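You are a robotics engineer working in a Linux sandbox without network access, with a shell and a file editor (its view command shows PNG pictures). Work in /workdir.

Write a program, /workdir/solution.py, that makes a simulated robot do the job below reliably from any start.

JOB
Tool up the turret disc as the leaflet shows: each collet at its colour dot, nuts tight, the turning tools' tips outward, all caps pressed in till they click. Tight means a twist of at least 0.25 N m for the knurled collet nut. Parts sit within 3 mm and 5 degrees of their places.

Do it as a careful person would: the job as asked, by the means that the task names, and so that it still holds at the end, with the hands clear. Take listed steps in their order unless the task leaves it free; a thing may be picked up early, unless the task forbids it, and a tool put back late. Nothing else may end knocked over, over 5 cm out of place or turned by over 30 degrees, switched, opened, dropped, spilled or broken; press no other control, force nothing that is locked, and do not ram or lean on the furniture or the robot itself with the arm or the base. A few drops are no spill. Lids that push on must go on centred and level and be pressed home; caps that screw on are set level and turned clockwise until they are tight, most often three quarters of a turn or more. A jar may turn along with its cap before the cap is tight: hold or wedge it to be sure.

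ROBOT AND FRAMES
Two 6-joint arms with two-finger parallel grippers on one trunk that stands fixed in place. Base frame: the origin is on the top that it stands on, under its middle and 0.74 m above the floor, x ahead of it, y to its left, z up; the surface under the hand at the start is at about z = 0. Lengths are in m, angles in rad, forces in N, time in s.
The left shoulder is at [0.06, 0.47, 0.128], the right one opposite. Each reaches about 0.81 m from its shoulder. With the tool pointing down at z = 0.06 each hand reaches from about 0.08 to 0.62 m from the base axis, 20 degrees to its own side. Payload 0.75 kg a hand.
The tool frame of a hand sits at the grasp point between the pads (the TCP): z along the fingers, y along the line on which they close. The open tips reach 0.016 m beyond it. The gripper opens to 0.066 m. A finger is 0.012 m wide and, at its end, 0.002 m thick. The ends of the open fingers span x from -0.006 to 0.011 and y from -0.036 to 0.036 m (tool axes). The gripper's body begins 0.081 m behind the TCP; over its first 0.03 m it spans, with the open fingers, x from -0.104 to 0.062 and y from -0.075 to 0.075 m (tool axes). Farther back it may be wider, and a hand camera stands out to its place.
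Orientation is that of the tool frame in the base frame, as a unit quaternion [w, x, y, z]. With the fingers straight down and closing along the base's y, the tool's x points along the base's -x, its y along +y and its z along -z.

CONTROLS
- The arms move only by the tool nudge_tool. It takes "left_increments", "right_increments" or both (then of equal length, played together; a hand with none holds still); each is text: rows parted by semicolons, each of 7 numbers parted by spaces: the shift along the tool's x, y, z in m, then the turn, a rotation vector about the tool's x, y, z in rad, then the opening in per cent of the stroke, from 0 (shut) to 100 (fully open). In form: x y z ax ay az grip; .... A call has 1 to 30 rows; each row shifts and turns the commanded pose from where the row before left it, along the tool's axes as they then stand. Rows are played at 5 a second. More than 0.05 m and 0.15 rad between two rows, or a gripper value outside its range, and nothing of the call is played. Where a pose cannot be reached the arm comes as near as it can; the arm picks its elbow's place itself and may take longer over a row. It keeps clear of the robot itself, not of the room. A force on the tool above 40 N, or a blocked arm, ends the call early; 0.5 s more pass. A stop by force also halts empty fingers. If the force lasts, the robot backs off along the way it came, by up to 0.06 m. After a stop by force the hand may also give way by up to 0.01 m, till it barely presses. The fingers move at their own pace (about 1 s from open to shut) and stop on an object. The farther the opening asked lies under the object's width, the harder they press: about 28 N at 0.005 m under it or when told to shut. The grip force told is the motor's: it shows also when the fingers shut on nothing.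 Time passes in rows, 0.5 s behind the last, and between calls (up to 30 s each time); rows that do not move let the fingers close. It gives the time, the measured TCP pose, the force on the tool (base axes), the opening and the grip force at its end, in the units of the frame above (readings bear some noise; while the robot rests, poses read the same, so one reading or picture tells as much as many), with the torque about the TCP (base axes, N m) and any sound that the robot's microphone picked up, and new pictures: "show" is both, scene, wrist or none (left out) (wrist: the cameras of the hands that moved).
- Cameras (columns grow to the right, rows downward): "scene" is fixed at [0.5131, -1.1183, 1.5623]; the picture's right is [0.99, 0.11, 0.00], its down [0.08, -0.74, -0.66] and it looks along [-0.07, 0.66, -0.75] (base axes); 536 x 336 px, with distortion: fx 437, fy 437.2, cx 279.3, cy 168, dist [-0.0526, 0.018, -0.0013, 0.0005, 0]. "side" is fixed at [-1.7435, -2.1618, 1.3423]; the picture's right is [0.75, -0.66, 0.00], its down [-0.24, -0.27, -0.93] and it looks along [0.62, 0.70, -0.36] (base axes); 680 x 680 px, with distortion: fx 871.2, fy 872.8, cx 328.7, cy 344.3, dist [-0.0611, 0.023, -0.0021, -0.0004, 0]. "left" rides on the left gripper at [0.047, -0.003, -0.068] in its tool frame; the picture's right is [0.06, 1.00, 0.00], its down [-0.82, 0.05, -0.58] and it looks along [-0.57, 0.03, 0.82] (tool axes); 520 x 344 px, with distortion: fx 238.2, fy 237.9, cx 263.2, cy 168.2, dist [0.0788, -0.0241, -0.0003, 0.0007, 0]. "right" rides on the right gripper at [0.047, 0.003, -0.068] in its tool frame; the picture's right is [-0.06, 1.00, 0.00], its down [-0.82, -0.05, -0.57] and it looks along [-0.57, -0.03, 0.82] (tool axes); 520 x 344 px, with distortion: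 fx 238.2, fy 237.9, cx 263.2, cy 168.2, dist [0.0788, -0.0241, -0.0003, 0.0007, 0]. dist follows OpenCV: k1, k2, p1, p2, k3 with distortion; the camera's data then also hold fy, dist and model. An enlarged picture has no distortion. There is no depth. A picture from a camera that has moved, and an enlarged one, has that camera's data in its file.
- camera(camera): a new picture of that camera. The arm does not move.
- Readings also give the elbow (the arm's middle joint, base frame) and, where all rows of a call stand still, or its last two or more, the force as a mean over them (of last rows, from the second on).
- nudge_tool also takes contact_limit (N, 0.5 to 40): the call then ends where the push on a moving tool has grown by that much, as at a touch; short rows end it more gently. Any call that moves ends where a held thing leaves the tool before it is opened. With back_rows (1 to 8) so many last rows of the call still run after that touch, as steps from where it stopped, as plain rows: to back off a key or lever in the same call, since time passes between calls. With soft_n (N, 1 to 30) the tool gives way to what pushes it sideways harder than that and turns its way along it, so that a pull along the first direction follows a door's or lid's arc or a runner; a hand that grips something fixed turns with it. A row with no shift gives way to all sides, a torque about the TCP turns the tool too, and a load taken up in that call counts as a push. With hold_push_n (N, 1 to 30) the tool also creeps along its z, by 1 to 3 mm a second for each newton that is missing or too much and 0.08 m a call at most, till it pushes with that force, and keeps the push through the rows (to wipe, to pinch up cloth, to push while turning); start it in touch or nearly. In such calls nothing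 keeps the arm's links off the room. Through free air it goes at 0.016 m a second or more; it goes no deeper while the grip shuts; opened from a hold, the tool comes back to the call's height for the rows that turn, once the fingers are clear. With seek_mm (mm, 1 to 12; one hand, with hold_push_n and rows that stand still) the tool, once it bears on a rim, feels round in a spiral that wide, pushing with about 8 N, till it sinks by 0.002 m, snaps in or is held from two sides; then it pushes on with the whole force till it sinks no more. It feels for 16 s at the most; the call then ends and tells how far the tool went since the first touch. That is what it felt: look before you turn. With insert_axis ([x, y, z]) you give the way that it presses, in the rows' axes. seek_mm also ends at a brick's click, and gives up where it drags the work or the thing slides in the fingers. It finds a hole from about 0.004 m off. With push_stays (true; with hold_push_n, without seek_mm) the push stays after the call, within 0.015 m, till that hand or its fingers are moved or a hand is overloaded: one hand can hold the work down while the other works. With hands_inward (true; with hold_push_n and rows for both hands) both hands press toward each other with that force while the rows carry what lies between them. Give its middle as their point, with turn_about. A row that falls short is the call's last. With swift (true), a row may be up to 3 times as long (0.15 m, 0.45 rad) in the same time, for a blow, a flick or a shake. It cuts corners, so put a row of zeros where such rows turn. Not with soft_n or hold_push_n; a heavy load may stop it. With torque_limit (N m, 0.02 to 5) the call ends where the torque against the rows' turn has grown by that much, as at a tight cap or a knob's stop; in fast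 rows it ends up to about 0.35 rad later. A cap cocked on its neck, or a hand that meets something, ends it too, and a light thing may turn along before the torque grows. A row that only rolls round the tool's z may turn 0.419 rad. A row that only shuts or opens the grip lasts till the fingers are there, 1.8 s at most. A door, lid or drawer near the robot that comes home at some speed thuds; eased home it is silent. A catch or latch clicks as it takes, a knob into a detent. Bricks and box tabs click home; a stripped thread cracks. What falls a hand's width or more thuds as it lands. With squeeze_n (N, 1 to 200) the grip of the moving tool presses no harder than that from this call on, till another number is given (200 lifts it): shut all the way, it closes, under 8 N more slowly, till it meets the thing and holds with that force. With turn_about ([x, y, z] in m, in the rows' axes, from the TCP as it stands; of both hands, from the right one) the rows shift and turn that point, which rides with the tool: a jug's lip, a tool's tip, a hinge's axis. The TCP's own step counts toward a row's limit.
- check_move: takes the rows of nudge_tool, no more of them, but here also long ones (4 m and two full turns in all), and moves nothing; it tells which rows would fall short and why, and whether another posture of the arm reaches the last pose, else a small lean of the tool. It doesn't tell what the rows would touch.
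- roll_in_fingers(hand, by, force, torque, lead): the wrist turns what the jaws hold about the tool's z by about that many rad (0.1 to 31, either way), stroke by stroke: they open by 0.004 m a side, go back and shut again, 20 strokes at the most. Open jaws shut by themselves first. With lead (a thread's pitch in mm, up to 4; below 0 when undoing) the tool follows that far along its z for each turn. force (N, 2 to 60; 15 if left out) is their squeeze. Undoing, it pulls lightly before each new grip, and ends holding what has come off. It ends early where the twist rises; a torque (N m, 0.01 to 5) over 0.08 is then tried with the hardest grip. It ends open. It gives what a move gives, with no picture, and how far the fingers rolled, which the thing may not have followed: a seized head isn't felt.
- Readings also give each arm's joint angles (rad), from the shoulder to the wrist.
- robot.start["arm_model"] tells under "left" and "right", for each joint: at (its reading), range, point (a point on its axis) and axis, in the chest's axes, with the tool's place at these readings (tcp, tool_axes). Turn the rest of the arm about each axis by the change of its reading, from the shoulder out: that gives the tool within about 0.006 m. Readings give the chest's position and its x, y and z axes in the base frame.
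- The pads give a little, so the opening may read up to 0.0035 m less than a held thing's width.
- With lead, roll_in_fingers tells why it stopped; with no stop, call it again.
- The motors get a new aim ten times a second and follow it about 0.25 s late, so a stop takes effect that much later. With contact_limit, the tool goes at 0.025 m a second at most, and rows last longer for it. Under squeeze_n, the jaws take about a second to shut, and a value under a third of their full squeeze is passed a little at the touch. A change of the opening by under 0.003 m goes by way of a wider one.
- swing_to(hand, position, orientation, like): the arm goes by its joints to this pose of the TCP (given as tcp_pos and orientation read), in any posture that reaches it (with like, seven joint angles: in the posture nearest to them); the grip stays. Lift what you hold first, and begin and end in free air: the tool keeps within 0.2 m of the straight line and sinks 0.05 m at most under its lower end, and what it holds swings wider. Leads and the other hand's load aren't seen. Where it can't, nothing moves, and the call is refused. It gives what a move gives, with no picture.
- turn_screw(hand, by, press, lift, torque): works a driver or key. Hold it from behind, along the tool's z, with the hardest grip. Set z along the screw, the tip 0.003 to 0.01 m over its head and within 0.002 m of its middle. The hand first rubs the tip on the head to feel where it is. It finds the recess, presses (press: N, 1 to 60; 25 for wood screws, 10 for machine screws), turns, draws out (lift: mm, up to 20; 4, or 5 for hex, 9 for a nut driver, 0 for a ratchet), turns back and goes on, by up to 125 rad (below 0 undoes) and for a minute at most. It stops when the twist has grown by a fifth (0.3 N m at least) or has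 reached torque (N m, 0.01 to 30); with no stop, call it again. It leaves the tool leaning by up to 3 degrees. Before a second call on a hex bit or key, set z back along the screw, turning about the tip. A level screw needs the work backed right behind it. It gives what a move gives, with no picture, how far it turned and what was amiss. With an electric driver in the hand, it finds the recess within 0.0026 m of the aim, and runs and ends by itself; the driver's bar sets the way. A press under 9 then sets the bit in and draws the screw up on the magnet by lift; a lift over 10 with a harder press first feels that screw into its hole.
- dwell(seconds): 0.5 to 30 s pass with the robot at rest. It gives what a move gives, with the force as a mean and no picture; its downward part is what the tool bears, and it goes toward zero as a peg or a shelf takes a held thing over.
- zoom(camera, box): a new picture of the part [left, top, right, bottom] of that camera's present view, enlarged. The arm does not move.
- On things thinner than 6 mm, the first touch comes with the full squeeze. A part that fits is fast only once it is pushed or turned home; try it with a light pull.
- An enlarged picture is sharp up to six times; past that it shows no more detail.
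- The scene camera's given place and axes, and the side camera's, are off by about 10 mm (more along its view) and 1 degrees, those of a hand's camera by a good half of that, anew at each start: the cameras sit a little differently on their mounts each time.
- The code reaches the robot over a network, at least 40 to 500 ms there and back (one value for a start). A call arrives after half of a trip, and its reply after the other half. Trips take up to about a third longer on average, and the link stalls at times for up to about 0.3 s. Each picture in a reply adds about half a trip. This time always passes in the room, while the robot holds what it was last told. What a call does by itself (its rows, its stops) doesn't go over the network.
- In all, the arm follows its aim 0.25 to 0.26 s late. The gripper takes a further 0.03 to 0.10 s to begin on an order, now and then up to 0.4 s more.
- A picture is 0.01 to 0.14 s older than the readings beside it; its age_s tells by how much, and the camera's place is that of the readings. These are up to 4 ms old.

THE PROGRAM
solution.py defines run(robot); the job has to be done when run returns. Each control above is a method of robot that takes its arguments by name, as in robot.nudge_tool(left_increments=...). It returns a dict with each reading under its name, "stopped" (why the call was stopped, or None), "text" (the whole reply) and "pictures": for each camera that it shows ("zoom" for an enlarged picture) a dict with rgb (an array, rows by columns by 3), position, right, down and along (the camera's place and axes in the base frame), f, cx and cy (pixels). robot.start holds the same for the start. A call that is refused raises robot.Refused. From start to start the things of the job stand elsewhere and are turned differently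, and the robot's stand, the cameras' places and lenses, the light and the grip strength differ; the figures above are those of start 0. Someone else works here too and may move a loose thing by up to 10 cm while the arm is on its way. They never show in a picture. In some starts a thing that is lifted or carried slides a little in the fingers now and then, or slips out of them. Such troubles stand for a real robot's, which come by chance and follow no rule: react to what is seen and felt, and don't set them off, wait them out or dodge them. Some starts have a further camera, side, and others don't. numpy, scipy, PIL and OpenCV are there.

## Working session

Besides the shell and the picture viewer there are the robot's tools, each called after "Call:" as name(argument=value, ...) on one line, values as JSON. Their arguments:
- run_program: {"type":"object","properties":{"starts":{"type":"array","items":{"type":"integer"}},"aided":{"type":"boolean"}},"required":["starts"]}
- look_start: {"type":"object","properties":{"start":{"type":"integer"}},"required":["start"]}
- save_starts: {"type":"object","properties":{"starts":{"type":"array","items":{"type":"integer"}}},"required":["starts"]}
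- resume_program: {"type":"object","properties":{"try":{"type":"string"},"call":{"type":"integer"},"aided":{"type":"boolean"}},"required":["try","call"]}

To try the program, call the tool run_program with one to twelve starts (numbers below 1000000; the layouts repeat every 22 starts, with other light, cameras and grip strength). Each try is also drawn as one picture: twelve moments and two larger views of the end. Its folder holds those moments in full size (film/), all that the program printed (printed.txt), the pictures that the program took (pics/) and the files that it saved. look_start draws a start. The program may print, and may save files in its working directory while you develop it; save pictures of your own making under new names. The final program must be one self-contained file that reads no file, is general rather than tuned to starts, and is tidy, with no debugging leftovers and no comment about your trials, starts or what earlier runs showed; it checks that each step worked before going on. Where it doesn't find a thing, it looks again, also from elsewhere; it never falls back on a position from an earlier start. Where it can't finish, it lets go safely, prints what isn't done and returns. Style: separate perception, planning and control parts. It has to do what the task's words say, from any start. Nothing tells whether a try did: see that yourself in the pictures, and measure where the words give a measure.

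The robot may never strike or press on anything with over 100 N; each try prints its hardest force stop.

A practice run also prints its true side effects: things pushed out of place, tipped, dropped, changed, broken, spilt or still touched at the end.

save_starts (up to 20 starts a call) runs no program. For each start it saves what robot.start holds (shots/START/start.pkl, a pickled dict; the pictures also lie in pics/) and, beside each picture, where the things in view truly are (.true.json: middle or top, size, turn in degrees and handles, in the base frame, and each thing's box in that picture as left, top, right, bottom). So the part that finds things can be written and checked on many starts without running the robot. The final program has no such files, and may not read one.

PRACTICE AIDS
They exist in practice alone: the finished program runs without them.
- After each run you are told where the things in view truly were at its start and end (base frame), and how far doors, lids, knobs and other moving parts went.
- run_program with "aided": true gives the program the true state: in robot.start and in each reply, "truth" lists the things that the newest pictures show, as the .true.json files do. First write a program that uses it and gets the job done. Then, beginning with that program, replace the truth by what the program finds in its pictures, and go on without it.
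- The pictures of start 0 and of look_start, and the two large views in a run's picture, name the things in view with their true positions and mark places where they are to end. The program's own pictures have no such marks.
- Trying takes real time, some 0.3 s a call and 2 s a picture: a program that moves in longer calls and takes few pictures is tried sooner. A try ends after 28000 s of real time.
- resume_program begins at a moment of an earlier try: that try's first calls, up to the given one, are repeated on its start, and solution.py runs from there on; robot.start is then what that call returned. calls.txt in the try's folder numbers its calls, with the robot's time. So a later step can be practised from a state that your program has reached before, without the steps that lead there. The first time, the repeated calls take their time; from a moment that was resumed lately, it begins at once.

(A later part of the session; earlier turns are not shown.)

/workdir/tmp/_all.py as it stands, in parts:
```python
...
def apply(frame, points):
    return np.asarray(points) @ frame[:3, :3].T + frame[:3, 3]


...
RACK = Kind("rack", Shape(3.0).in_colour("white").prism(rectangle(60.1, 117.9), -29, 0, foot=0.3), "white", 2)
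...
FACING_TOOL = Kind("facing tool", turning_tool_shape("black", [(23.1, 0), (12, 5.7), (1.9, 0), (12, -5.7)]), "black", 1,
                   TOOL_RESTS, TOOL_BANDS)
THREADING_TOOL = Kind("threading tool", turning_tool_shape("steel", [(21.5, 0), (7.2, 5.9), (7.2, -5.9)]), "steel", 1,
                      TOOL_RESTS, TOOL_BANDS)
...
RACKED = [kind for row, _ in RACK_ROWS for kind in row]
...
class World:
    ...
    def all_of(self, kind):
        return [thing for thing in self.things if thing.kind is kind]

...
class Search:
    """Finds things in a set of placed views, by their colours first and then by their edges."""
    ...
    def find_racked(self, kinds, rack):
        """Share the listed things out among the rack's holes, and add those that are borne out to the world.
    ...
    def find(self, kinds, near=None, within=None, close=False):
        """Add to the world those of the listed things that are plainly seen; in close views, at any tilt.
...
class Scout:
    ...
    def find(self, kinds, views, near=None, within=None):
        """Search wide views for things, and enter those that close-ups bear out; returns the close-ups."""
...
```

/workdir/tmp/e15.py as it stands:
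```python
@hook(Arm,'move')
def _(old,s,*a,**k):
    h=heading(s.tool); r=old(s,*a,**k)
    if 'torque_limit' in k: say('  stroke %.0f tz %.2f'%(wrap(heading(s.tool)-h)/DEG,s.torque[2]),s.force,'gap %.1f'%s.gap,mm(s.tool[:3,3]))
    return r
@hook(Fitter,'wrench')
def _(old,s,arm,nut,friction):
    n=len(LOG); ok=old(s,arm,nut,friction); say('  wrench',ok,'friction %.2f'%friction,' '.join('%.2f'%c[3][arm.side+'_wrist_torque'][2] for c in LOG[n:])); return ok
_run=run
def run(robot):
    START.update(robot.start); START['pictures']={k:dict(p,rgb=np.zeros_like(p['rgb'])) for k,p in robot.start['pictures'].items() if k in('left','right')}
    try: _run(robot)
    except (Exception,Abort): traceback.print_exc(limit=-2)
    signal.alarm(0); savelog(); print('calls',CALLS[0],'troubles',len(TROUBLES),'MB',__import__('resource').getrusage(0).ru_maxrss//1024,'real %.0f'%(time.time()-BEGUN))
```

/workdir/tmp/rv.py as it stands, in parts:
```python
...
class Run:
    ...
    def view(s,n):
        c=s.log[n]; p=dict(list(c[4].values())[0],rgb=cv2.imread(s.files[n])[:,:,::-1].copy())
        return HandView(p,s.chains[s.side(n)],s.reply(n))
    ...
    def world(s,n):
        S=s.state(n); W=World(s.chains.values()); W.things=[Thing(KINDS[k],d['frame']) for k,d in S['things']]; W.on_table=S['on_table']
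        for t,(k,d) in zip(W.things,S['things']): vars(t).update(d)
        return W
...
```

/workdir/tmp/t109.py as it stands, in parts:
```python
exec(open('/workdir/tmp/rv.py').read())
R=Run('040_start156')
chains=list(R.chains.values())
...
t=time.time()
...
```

View /workdir/tmp/v.png

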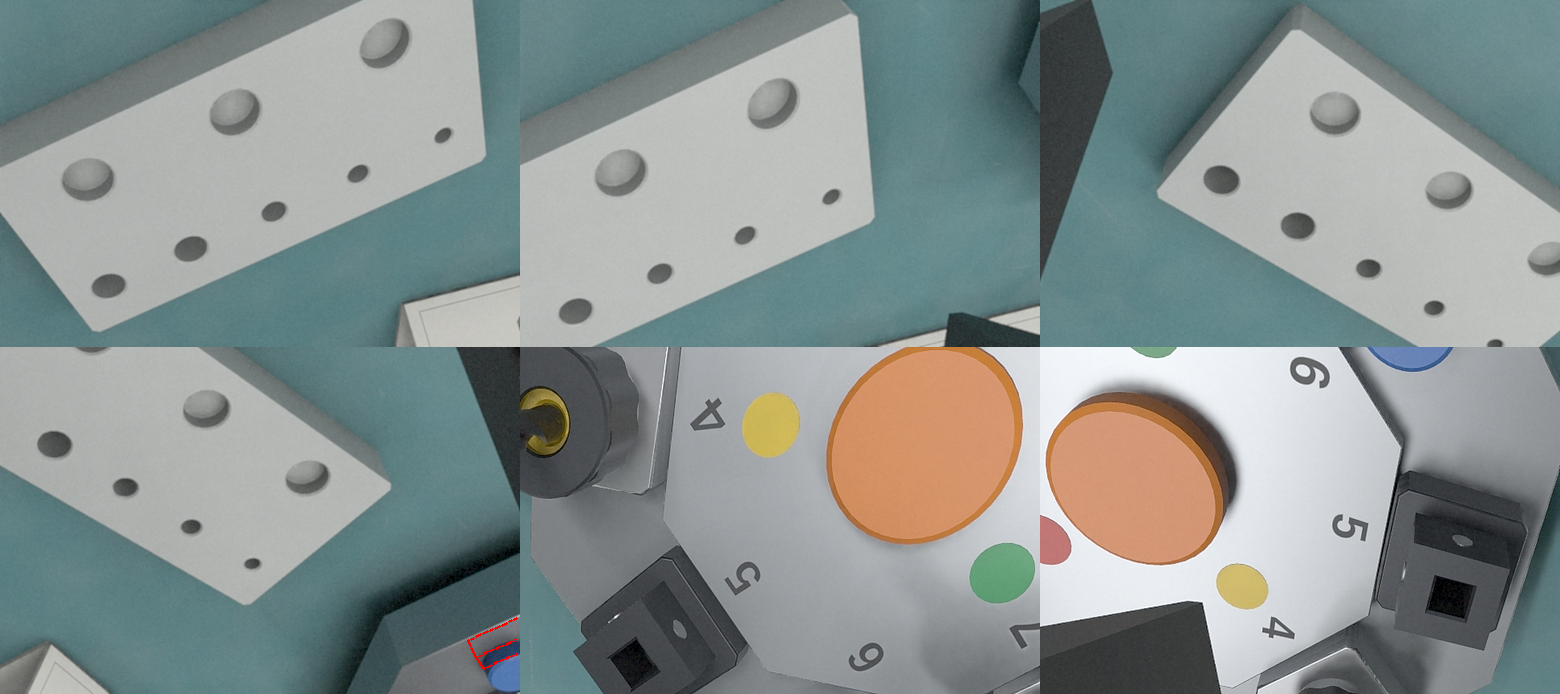

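```bash
cd /workdir && cat > tmp/t116.py <<'EOF'
exec(open('/workdir/tmp/rv.py').read())
R=Run('040_start156'); kind=FACING_TOOL
W=R.world(1333); W.handled={kind}; W.things=[t for t in W.things if t.fitted or t.kind not in RACKED]
close=[R.view(n) for n in range(1272,1313) if n in R.files and R.log[n][1]=='zoom']
Search(W,close).find_racked([FACING_TOOL,THREADING_TOOL],W.all_of(RACK)[0]); print([(t.kind.name,np.round(t.middle*1e3)) for t in W.things if t.kind in RACKED and not t.fitted])
wide=[R.view(n) for n in range(1272,1304) if n in R.files and R.log[n][1]=='camera']
f2,d2=Search(W,wide).find([kind]); print([np.round(t.middle*1e3) for t in f2],[(round(d[0],2),np.round(apply(d[2],kind.shape.middle)*1e3)) for d in d2])
EOF
python tmp/t116.py; python tmp/t109.py | cut -c1-170 | head -20 &
MIN=7 python tmp/t15.py 110 111 112 113 114 115 116 117 118 119 120 > tmp/o0.txt 2>&1 & wait; MIN=7 python tmp/t15.py 121 122 123 124 125 > tmp/o1.txt 2>&1 & MIN=7 python tmp/t15.py 126 127 128 129 130 131 > tmp/o2.txt 2>&1; wait; cat tmp/o0.txt tmp/o1.txt tmp/o2.txt | grep -v "^1[0-9][0-9]" | cut -c1-150 | grep -v " seat [0-6]\.\| time" | sort -k1,3 | head -90
```

```text
[('threading tool', array([ 515., -263.,   39.]))]
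[] [(np.float64(0.34), array([388., 279.,  67.])), (0.25, array([391., 247.,  76.]))]
air 13.471388709643055 right p0 h70 c0.5 at [ 506. -213.    5.] up 1.0 | right p0 h70 c0.4 at [340. -50. 185.] up 0.9 | left p80 h35 c0.4 at [340. -50. 185.] up 0.9 1.496
air inf - | - | -
rest1 inf - | - | -
rest2 inf - | - | -
rest3 inf - | - | -
rest4 inf - | - | -
air 13.5 right p0 h70 c0.5 at [ 506. -213.    5.] up 1.0 | right p0 h70 c0.4 at [340. -50. 185.] up 0.9 | left p80 h35 c0.4 at [340. -50. 185.] up 0.9
rest1 inf - | - | -
rest2 inf - | - | -
rest3 13.1 right p59 h54 c3.5 at [ 506. -213.    5.] up 1.0 | right p59 h54 c1.7 at [235. -40.   6.] up 0.0 | -
rest4 inf - | - | -
[ 0.3  0.  -0.3  0.  -3.5  0. ]
air inf
0 inf inf
1 inf inf
2 inf inf
3 9.223263944597868 4.7444707259474574
4 inf inf
lowest [0.001] planned [0.001]
[[ 0.868 -0.    -0.497  0.019]
  blue cap 6               d0.0 seat 11.7 l p50 h17 w32 c7.1 s0.326 | l p50 h17 w32 c2.7 s0.881 | -  2+0s
  collet holder 7          d0.0 air 10.9 l p180 h45 w46 c0.0 s0.535 | l p180 h45 w46 c0.8 s0.762 | r p50 h66 w32 c0.1 s0.832  1+0s
  collet holder 7          d0.0 air 8.5 l p160 h44 w46 c0.1 s0.883 | l p160 h44 w46 c0.5 s0.849 | r p40 h62 w32 c0.3 s0.769  1+0s
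  collet holder 7          d0.0 table 8.5 l p110 h42 w46 c2.9 s0.343 | l p110 h42 w46 c0.6 s0.788 | - up0.4 2+0s
  collet holder 7          d0.0 table 9.1 l p-90 h66 w32 c0.2 s0.902 | l p-90 h66 w32 c2.9 s0.588 | - up1.0 1+0s
  facing tool 1            d0.0 air 10.5 r p50 h35 w12 c0.6 s0.531 | r p50 h35 w12 c0.3 s0.755 | l p50 h56 w12 c0.4 s0.853  0+0s
  facing tool 1            d0.0 air 11.2 r p50 h35 w12 c1.4 s0.475 | r p50 h35 w12 c0.3 s0.755 | l p50 h56 w12 c0.4 s0.853  1+0s
  facing tool 1            d0.0 air 11.7 r p5 h54 w12 c0.1 s0.902 | r p5 h54 w12 c0.4 s0.819 | l p80 h36 w12 c0.4 s0.856  0+0s
  facing tool 1            d0.0 air 12.5 r p15 h54 w12 c0.8 s0.885 | r p15 h54 w12 c1.2 s0.889 | l p70 h35 w12 c0.4 s0.772  1+0s
  facing tool 1            d0.0 air 12.9 r p-70 h63 w12 c3.1 s0.547 | r p-70 h63 w12 c0.2 s0.822 | l p50 h30 w12 c0.4 s0.595  1+0s
  facing tool 1            d0.0 air 13.5 r p10 h54 w12 c0.7 s0.895 | r p10 h54 w12 c1.0 s0.915 | l p70 h35 w12 c0.4 s0.773  1+0s
  facing tool 1            d0.0 air 9.9 r p-30 h55 w12 c0.7 s0.878 | r p-30 h55 w12 c0.2 s0.773 | l p70 h36 w12 c0.2 s0.703  0+0s
  facing tool 1            d0.0 seat 7.5 r p60 h54 w12 c2.0 s0.531 | r p60 h54 w12 c5.2 s0.974 | -  1+0s
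  facing tool 1            d0.0 seat 7.7 r p60 h54 w12 c2.1 s0.533 | r p60 h54 w12 c5.3 s0.975 | -  1+0s
  facing tool 1            d0.0 table 11.2 r p60 h56 w12 c1.5 s0.672 | r p60 h56 w12 c1.7 s0.695 | - up0.0 1+0s
  facing tool 1            d0.0 table 11.3 r p60 h56 w12 c1.6 s0.596 | r p60 h56 w12 c1.7 s0.727 | - up0.0 2+0s
  facing tool 1            d0.0 table 11.5 r p60 h56 w12 c1.9 s0.529 | r p60 h56 w12 c1.7 s0.727 | - up0.0 1+0s
  facing tool 1            d0.0 table 14.1 r p-60 h42 w12 c4.4 s0.638 | r p-60 h42 w12 c1.5 s0.786 | - up0.0 1+0s
  green collet 7           d0.0 table 12.0 r p30 h16 w25 c0.8 s0.718 | r p30 h16 w25 c3.0 s0.960 | - up1.0 2+0s
  green collet 7           d0.0 table 7.2 r p-15 h21 w25 c0.0 s0.645 | r p-15 h21 w25 c0.0 s0.857 | - up1.0 1+0s
  green collet 7           d0.0 table 7.4 r p-15 h21 w25 c0.0 s0.715 | r p-15 h21 w25 c0.0 s0.857 | - up1.0 1+0s
  green collet 7           d0.0 table 7.5 r p-15 h21 w25 c0.0 s0.578 | r p-15 h21 w25 c0.0 s0.857 | - up1.0 1+0s
  green collet 7           d0.0 table 7.5 r p-15 h21 w25 c0.0 s0.776 | r p-15 h21 w25 c0.0 s0.888 | - up1.0 1+0s
  green collet 7           d0.0 table 7.7 r p-15 h21 w25 c0.0 s0.624 | r p-15 h21 w25 c0.3 s0.920 | - up1.0 1+0s
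  green collet 7           d0.0 table 7.7 r p-15 h21 w25 c0.0 s0.703 | r p-15 h21 w25 c0.2 s0.920 | - up1.0 1+0s
  green collet 7           d0.0 table 9.0 r p25 h20 w25 c0.6 s0.841 | r p25 h20 w25 c1.0 s0.910 | - up1.0 1+0s
  green collet 7           d0.0 table 9.2 r p25 h20 w25 c0.6 s0.843 | r p25 h20 w25 c1.0 s0.910 | - up1.0 2+0s
  green collet 7           d0.0 table 9.9 l p-60 h24 w25 c3.3 s0.963 | l p-60 h24 w25 c1.1 s0.864 | - up1.0 3+0s
  reamer 7                 d0.0 air 11.0 r p50 h35 w12 c0.7 s0.734 | r p50 h35 w12 c0.4 s0.876 | l p40 h67 w12 c0.4 s0.800  2+0s
  reamer 7                 d0.0 air 11.1 r p40 h67 w12 c0.4 s0.876 | r p40 h67 w12 c0.5 s0.641 | l p70 h46 w12 c0.2 s0.783  3+0s
  reamer 7                 d0.0 air 11.1 r p40 h67 w12 c0.4 s0.880 | r p40 h67 w12 c0.5 s0.641 | l p70 h46 w12 c0.2 s0.783  2+0s
  reamer 7                 d0.0 seat 10.8 l p-50 h45 w12 c3.2 s0.971 | l p-50 h45 w12 c7.1 s0.545 | -  4+0s
  reamer 7                 d0.0 seat 15.5 r p-60 h54 w12 c1.0 s0.865 | r p-60 h54 w12 c13.9 s0.971 | -  3+0s
  reamer 7                 d0.0 seat 15.6 r p-60 h54 w12 c1.1 s0.812 | r p-60 h54 w12 c13.9 s0.971 | -  3+0s
  reamer 7                 d0.0 table 15.8 r p-70 h63 w12 c1.6 s0.788 | r p-70 h63 w12 c1.3 s0.762 | - up0.0 3+0s
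  threading tool 5         d0.0 air 10.6 r p50 h35 w12 c0.7 s0.483 | r p50 h35 w12 c0.3 s0.754 | l p50 h60 w12 c0.4 s0.861  1+0s
  threading tool 5         d0.0 air 10.6 r p50 h35 w12 c0.7 s0.550 | r p50 h35 w12 c0.3 s0.755 | l p50 h60 w12 c0.4 s0.861  0+0s
  threading tool 5         d0.0 air 10.9 r p50 h35 w12 c0.6 s0.540 | r p50 h35 w12 c0.3 s0.755 | l p50 h60 w12 c0.4 s0.861  0+0s
  threading tool 5         d0.0 air 11.1 r p50 h35 w12 c1.3 s0.460 | r p50 h35 w12 c0.3 s0.755 | l p50 h60 w12 c0.4 s0.861  0+0s
  threading tool 5         d0.0 air 11.3 r p50 h35 w12 c1.4 s0.508 | r p50 h35 w12 c0.3 s0.755 | l p50 h60 w12 c0.4 s0.861  1+0s
  threading tool 5         d0.0 air 11.7 r p50 h35 w12 c1.8 s0.473 | r p50 h35 w12 c0.3 s0.755 | l p50 h60 w12 c0.4 s0.861  0+0s
  threading tool 5         d0.0 air 11.9 r p50 h35 w12 c1.6 s0.658 | r p50 h35 w12 c0.3 s0.755 | l p50 h60 w12 c0.4 s0.861  1+0s
  threading tool 5         d0.0 air 16.9 r p-60 h36 w12 c6.9 s0.622 | r p-60 h36 w12 c0.1 s0.880 | l p40 h59 w12 c0.2 s0.717  2+0s
  threading tool 5         d0.0 table 11.6 r p-70 h36 w12 c1.8 s0.865 | r p-70 h36 w12 c1.6 s0.872 | - up0.0 1+0s
  threading tool 5         d0.0 table 11.7 r p-70 h36 w12 c1.9 s0.766 | r p-70 h36 w12 c1.7 s0.871 | - up0.0 1+0s
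  threading tool 5         d0.0 table 11.8 r p-70 h36 w12 c2.0 s0.745 | r p-70 h36 w12 c1.7 s0.871 | - up0.0 1+0s
  threading tool 5         d0.0 table 11.9 r p-70 h36 w12 c1.9 s0.798 | r p-70 h36 w12 c1.7 s0.796 | - up0.0 1+0s
  threading tool 5         d0.0 table 11.9 r p-70 h36 w12 c2.2 s0.895 | r p-70 h36 w12 c1.6 s0.871 | - up0.0 1+0s
  threading tool 5         d0.0 table 12.1 r p-70 h36 w12 c1.9 s0.855 | r p-70 h36 w12 c1.7 s0.750 | - up0.0 1+0s
  threading tool 5         d0.0 table 12.1 r p-70 h36 w12 c2.0 s0.732 | r p-70 h36 w12 c1.7 s0.750 | - up0.0 1+0s
  threading tool 5         d0.0 table 12.2 r p-70 h36 w12 c1.9 s0.761 | r p-70 h36 w12 c1.6 s0.695 | - up0.0 1+0s
  threading tool 5         d0.0 table 12.3 r p-70 h36 w12 c1.9 s0.646 | r p-70 h36 w12 c1.6 s0.694 | - up0.0 1+0s
  threading tool 5         d0.0 table 12.3 r p-70 h36 w12 c2.1 s0.635 | r p-70 h36 w12 c1.7 s0.750 | - up0.0 1+0s
  threading tool 5         d0.0 table 12.5 r p-70 h36 w12 c2.3 s0.514 | r p-70 h36 w12 c1.7 s0.751 | - up0.0 1+0s
  threading tool 5         d0.0 table 12.7 r p-70 h36 w12 c2.3 s0.473 | r p-70 h36 w12 c1.7 s0.694 | - up0.0 1+0s
  threading tool 5         d0.0 table 13.0 r p-70 h36 w12 c2.0 s0.704 | r p-70 h36 w12 c1.7 s0.637 | - up0.0 1+0s
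  threading tool 5         d0.0 table 13.1 r p-70 h36 w12 c3.3 s0.482 | r p-70 h36 w12 c1.7 s0.872 | - up0.0 1+0s
```

```bash
cd /workdir && cat tmp/mk.sh && tmp/mk.sh tmp/devlog.py tmp/e15.py | grep -v "unused local\|neighbors\|__str__"; wc -l src/*.py solution.py; cat tmp/t116.py
```

```text
#!/bin/bash
# usage: mk.sh [extra.py]  -> solution.py = src/*.py (+ extra)
cd /workdir; python - "$@" <<'P'
import glob,sys
parts=[open(f).read().strip('\n') for f in sorted(glob.glob('src/*.py'))+sys.argv[1:]]
open('solution.py','w').write('\n\n\n'.join(parts)+'\n')
P
python -m py_compile solution.py && wc -l solution.py; [ $# -gt 0 ] || python tmp/lint.py -u
3150 solution.py
   296 src/a_geometry.py
   123 src/b_kinematics.py
   244 src/c_view.py
   242 src/d_catalogue.py
    45 src/e_fitting.py
    56 src/f_calibration.py
    80 src/g_world.py
   223 src/h_search.py
    55 src/i_survey.py
    72 src/j_tracking.py
   104 src/k_clearance.py
   241 src/l_grasps.py
    85 src/m_lookout.py
   224 src/n_routes.py
    32 src/o_strokes.py
   248 src/p_arm.py
   148 src/q_scout.py
   119 src/r_handling.py
   223 src/s_fitter.py
   117 src/t_job.py
  3150 solution.py
  6127 total
exec(open('/workdir/tmp/rv.py').read())
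R=Run('040_start156'); kind=FACING_TOOL
W=R.world(1333); W.handled={kind}; W.things=[t for t in W.things if t.fitted or t.kind not in RACKED]
close=[R.view(n) for n in range(1272,1313) if n in R.files and R.log[n][1]=='zoom']
Search(W,close).find_racked([FACING_TOOL,THREADING_TOOL],W.all_of(RACK)[0]); print([(t.kind.name,np.round(t.middle*1e3)) for t in W.things if t.kind in RACKED and not t.fitted])
wide=[R.view(n) for n in range(1272,1304) if n in R.files and R.log[n][1]=='camera']
f2,d2=Search(W,wide).find([kind]); print([np.round(t.middle*1e3) for t in f2],[(round(d[0],2),np.round(apply(d[2],kind.shape.middle)*1e3)) for d in d2])
```

```bash
cd /workdir && tmp/mk.sh | grep -v "unused local\|neighbors\|__str__"; cat src/h_search.py
```

```text
3015 solution.py
YELLOWS = ("yellow", "gold", "brass")
LOOKALIKES = {"steel": ("grey", "white", "steel"), "white": ("grey", "white"), **dict.fromkeys(YELLOWS, YELLOWS)}
REFLECTIONS = {"steel": ("table", "black"), "black": ("grey",)}


def find_disc_in(view):
    """The disc's pose from its three colour dots and its edges, or None."""
    level = (DISC_LEVEL + HUB_HEIGHT) * MM
    spots = []
    for colour in COLLET_STATIONS:
        _, _, stats, centres = cv2.connectedComponentsWithStats(view.coloured(colour).astype(np.uint8))
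        centres = centres[(stats[:, 4] > 12) & (stats[:, 4] < 2500)]
        spots.append(view.on_level(centres, level)[:, :2] @ (1, 1j) if len(centres) else [])
    pattern = np.array([dot(colour)[:2, 3] @ (1, 1j) for colour in COLLET_STATIONS])
    offsets, eye, fits = pattern - pattern.mean(), view.frame[:3, 3], []
    for triple in map(np.array, itertools.product(*spots)):
        factor = np.vdot(offsets, triple - triple.mean()) / np.vdot(offsets, offsets)
        if abs(abs(factor) - 1) < 0.25 and np.abs(factor * offsets - triple + triple.mean()).max() < 8 * MM:
            centre = triple.mean() - factor * pattern.mean()
            place = eye + ((centre.real, centre.imag, level) - eye) / abs(factor) - UP * HUB_HEIGHT * MM
            fits.append(fit_pose(DISC.shape, pose(place, rot(UP * np.angle(factor))), [view],
                                 np.array([12, 8, 6, 4, 2]) * MM, [0.02] * 3 + [0.05] * 3))
    return max((fit for fit in fits if fit.support > 0.42), key=lambda fit: fit.support, default=None)


class Search:
    """Finds things in a set of placed views, by their colours first and then by their edges."""

    CLEAR, PLAIN, LIKELY = 0.55, 0.46, 0.38

    def __init__(self, world, views, *apart_from, floor=-np.inf):
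        self.world, self.views, self.apart_from = world, views, apart_from
        self.floor = floor   # the level below which what is sought is hidden

    def unexplained(self, view, colour, bodies):
        """Pixels of the colour that no known thing accounts for; NaN where one would look the same."""
        expected = cv2.dilate(view.paint(bodies), np.ones((3, 3)))
        alike = np.isin(expected, [COLOURS.index(name) for name in LOOKALIKES.get(colour, (colour,))])
        if colour == "steel":
            alike |= (expected == COLOURS.index("black")) & ~view.coloured("white")
        glint = 0.5 * (colour == "black") * (view.coloured("grey") & ~view.coloured("white") & (expected == 0))
        return np.where(alike, np.nan, np.maximum(view.coloured(colour), glint)).astype(np.float32)

    def seeds(self, kind, most, near=None, within=None):
        """Places on the table and on the fixtures where something of the kind's colour stands out."""
        world = self.world
        ground = world.ground(world.grid)
        bodies = world.bodies()
        strays = [self.unexplained(view, kind.colour, bodies) for view in self.views]
        high, low = min(kind.shape.radius * 0.6, 0.035), min(apply(rest, kind.shape.middle)[2] for rest in kind.rests)
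        heat = np.max([world.mosaic(self.views, strays, world.grid + (ground + height)[..., None] * UP)
                       for height in ([high, low] if low < high - 8 * MM else [high])], axis=0)
        heat *= world.on_table & (ground < 0.075)
        if near is not None:
            heat *= np.linalg.norm(world.grid[..., :2] - near[:2], axis=-1) < within
        size = min(kind.shape.radius, 0.12) / world.CELL
        heat = cv2.GaussianBlur(heat, (0, 0), 0.3 * size)
        spots = []
        while len(spots) < most and heat.max() > 0.08:
            row, column = np.unravel_index(heat.argmax(), heat.shape)
            spots.append(world.grid[row, column] + UP * ground[row, column])
            cv2.circle(heat, (int(column), int(row)), int(max(0.8 * size, 4)), 0, -1)
        return spots

    def best_views(self, spot, radius, count, bodies):
        """The views that show a place best."""
        ring = spot + np.vstack([np.pad(regular(8, radius * 0.7), ((0, 0), (0, 1))), (0, 0, 0)])
        merits = []
        for view in self.views:
            spots = apply(inverse(view.frame), ring)
            clear = view.shows(view.project(spots)) & (spots[:, 2] > 0.03)
            for shape, frame in bodies:
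                if clear.any() and shape.radius > 0.1:
                    back = inverse(frame)
                    clear &= ~shape.hides(apply(back, ring), apply(back, view.frame[:3, 3]))
            merits.append(clear.mean() ** 3 * view.focal[0] / np.linalg.norm(spots[-1]))
        return [self.views[i] for i in np.argsort(merits)[::-1][:count] if merits[i] > 0.15 * max(merits)]

    @staticmethod
    def slide(shape, frame, views, reach):
        """The level shift that lays the shape's outline best on the views' edges, and its score."""
        steps = np.linspace(-reach, reach, 17)
        moves = lattice(steps, steps, [0.0])
        scores, totals = zip(*(outline_scores(view, view.edge_maps, shape, frame, moves) for view in views))
        return sum(scores).max() / (sum(totals) + 10), shift(*moves[sum(scores).argmax()]) @ frame

    def colour_agreement(self, shape, frame, view, strays, bodies):
        """How well the shape's silhouette covers its colours, and no more of them is left beside it."""
        def range_of(body, place):
            return np.linalg.norm(apply(place, body.middle) - view.frame[:3, 3])

        distance = range_of(shape, frame)
        rack = self.world.rack_round(frame)
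        painted = view.paint([(shape, frame)], rack.frame[2, 3] if rack else self.floor)
        clear = ~view.blocked & (view.paint([b for b in bodies if b[0].radius < 0.1 and range_of(*b) < distance]) == 0)
        inside = (painted > 0) & clear
        if inside.sum() < 10:
            return 0.0, 0.0
        right = 0.0
        for number in np.unique(painted[inside]):
            name, area = COLOURS[number], inside & (painted == number)
            glints = np.any([view.coloured(other)[area] for other in REFLECTIONS.get(name, (name,))], axis=0)
            right += np.maximum(view.coloured(name)[area], 0.6 * glints) @ np.where(np.isnan(strays[area]), 0.5, 1)
        width = 2 * int(0.012 * view.focal[0] / distance) + 1
        beside = (cv2.dilate(painted, np.ones((width, width))) > 0) & (painted == 0) & clear
        return right / (inside.sum() + (strays[beside] == 1).sum()), math.sqrt(inside.sum())

    def tip_agreement(self, kind, frame, views):
        """A factor, at most 1, for how well a dull part's bright tip is where the pose puts it."""
        return 1.0 if kind.colour in VIVID else min(1.0, 0.55 + vivid_agreement(views, kind.shape, frame, self.floor))

    def judge(self, kind, guesses, views, reaches, spread, known=False):
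        """Fit each guess to the views; returns the best (score, pose). A known thing may be inside another."""
        bodies = self.world.bodies(*self.apart_from)
        strays = [self.unexplained(view, kind.colour, bodies) for view in views]
        results = [(0.0, guesses[0])]
        for frame in guesses:
            fit = fit_pose(kind.shape, frame, views, np.array(reaches) * MM, spread, others=bodies)
            in_view = max(view.shows(view.pixels(apply(fit.frame, kind.shape.corners))).mean() for view in views)
            if known or (in_view > 0.6 * (kind in PARTS) and self.world.has_room(kind.shape, fit.frame, *self.apart_from)):
                shares, sizes = np.transpose([self.colour_agreement(kind.shape, fit.frame, view, stray, bodies)
                                              for view, stray in zip(views, strays)])
                support = fit.support * fit.seen / (fit.seen + 10)
                score = math.sqrt(support * (shares @ sizes) / max(sizes.sum(), 1))
                results.append((score * self.tip_agreement(kind, fit.frame, views), fit.frame))
        return max(results, key=lambda result: result[0])

    def identify(self, kind, spot):
        """The best resting pose for a thing of the kind near a spot on the ground: (score, pose)."""
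        shape = kind.shape
        views = self.best_views(spot + UP * min(0.6 * shape.radius, 0.04), shape.radius, 4, self.world.bodies())
        if not views:
            return 0.0, shift(*spot)
        large = shape.radius > 0.1
        guesses = []
        for rest in kind.free_rests:
            slid = [self.slide(shape, shift(*spot) @ turn(UP, angle) @ rest, views[:3], max(0.018, 0.3 * shape.radius))
                    for angle in kind.headings(rest, (6 if large else 15) * DEG)]
            slid = [(score * self.tip_agreement(kind, frame, views[:2]), frame) for score, frame in slid]
            guesses += sorted(slid, key=lambda guess: -guess[0])[:3]
        guesses = [frame for _, frame in sorted(guesses, key=lambda guess: -guess[0])[:6]]
        if large:
            return self.judge(kind, guesses, views, (20, 12, 8, 5, 3), [20 * MM, 20 * MM, 0.3 * MM, 0.05 * DEG, 0.05 * DEG, 10 * DEG])
        return self.judge(kind, guesses, views, (5, 3, 2, 1.5), [5 * MM, 5 * MM, 1.5 * MM, 3 * DEG, 3 * DEG, 10 * DEG])

    def identify_leaning(self, kind, middle):
        """The best pose, at any tilt, for a thing of the kind whose middle is near a point: (score, pose)."""
        shape, steps = kind.shape, np.arange(-16, 17, 4) * MM
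        views = self.best_views(middle, shape.radius, 3, self.world.bodies())
        if not views:
            return 0.0, shift(*middle)
        maps = [view.wide_edge_maps(2 * MM * view.focal[0] / np.linalg.norm(view.frame[:3, 3] - middle)) for view in views]
        moves, guesses = lattice(steps, steps, steps[2:]), []
        for angles in itertools.product(range(0, 360, 15), range(15, 180, 15), range(0, 360 // (kind.symmetry or 360), 30)):
            heading, tilt, spin = np.array(angles) * DEG
            frame = shift(*middle) @ turn(UP, heading) @ turn(Y_AXIS, tilt) @ turn(UP, spin) @ shift(*-shape.middle)
            scores, totals = zip(*(outline_scores(view, edges, shape, frame, moves) for view, edges in zip(views, maps)))
            guesses.append((sum(scores).max() / (sum(totals) + 10), shift(*moves[sum(scores).argmax()]) @ frame))
        guesses = [frame for _, frame in sorted(guesses, key=lambda guess: -guess[0])[:30]]
        return self.judge(kind, guesses, views, (6, 4, 3, 2, 1.5, 1), [6 * MM] * 3 + [12 * DEG] * 3)

    def identify_upright(self, kind, hole):
        """The best pose for a thing of the kind that stands in a hole: (score, pose)."""
        views = self.best_views(apply(hole, (0, 0, 0.04)), 0.015, 3, self.world.bodies())
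        if not views:
            return 0.0, hole
        guesses = [self.slide(kind.shape, hole @ turn(UP, angle), views, 5 * MM) for angle in kind.headings(hole, 45 * DEG)]
        guesses = [frame for _, frame in sorted(guesses, key=lambda guess: -guess[0] * self.tip_agreement(kind, guess[1], views))[:3]]
        return self.judge(kind, guesses, views, (3, 2, 1.2), [3 * MM, 3 * MM, MM, 2 * DEG, 2 * DEG, 10 * DEG])

    def find_racked(self, kinds, rack):
        """Share the listed things out among the rack's holes, and add those that are borne out to the world.

        Of two things that look alike, the one that no hand has taken out is the likelier to be there.
        """
        layouts = []
        for frame in RACK.twins(rack.frame):
            layouts.append([])
            for row, holes in RACK_ROWS:
                row = [kind for kind in row if kind in kinds]
                sightings = [[self.identify_upright(kind, frame @ hole) for hole in holes] for kind in row]
                gains = np.array([[(score - self.LIKELY + 0.3 * (kind not in self.world.handled)) * (score > self.LIKELY)
                                   for score, _ in line] for kind, line in zip(row, sightings)]).reshape(len(row), len(holes))
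                layouts[-1] += [(gains[i, k], row[i], sightings[i][k][1]) for i, k in zip(*linear_sum_assignment(-gains))]
        for gain, kind, frame in max(layouts, key=lambda layout: sum(entry[0] for entry in layout)):
            if gain > 0:
                self.world.add(kind, frame)

    def leaning(self, sightings, searched):
        """Further sightings at any tilt, where those of a thing that may have been dropped leave doubt."""
        for kind, spot, score, frame in sorted(sightings, key=lambda entry: -entry[2]):
            middle = apply(frame, kind.shape.middle)
            if (kind in self.world.handled and score > 0.3 and len(searched) < 6
                    and all(np.linalg.norm(middle - other) > 0.015 for other in searched)):
                if score < self.CLEAR:
                    searched.append(middle)
                    score, frame = self.identify_leaning(kind, middle)
                    yield kind, spot, 0.92 * score, frame
                if score >= self.CLEAR:
                    return

    def find(self, kinds, near=None, within=None, close=False):
        """Add to the world those of the listed things that are plainly seen; in close views, at any tilt.

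        Returns them, and the (score, kind, pose) of doubtful sightings of the others.
        """
        wanted, found, tried, searched = list(kinds), [], [], []
        for spare in (0, 0, 10, 20):
            for kind in dict.fromkeys(wanted):
                more = max(7 if kind.shape.radius > 0.1 else 3, spare // len(set(wanted)))
                for spot in self.seeds(kind, wanted.count(kind) + more, near, within):
                    if not any(k is kind and np.linalg.norm(spot - s) < 0.012 for k, s, _, _ in tried):
                        tried.append((kind, spot, *self.identify(kind, spot)))
            tried += self.leaning([entry for entry in tried if entry[0] in wanted], searched) if close else []
            before = len(found)
            for kind, _, score, frame in sorted(tried, key=lambda entry: -entry[2]):
                if score > self.PLAIN and kind in wanted and self.world.has_room(kind.shape, frame):
                    found.append(self.world.add(kind, frame))
                    wanted.remove(kind)
            tried = [entry for entry in tried
                     if all(np.linalg.norm(entry[1] - thing.middle) > 0.1 for thing in found[before:])]
        doubtful = [(score, kind, frame) for kind, _, score, frame in tried if kind in wanted and score > 0.25]
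        return found, sorted(doubtful, key=lambda entry: -entry[0])
```

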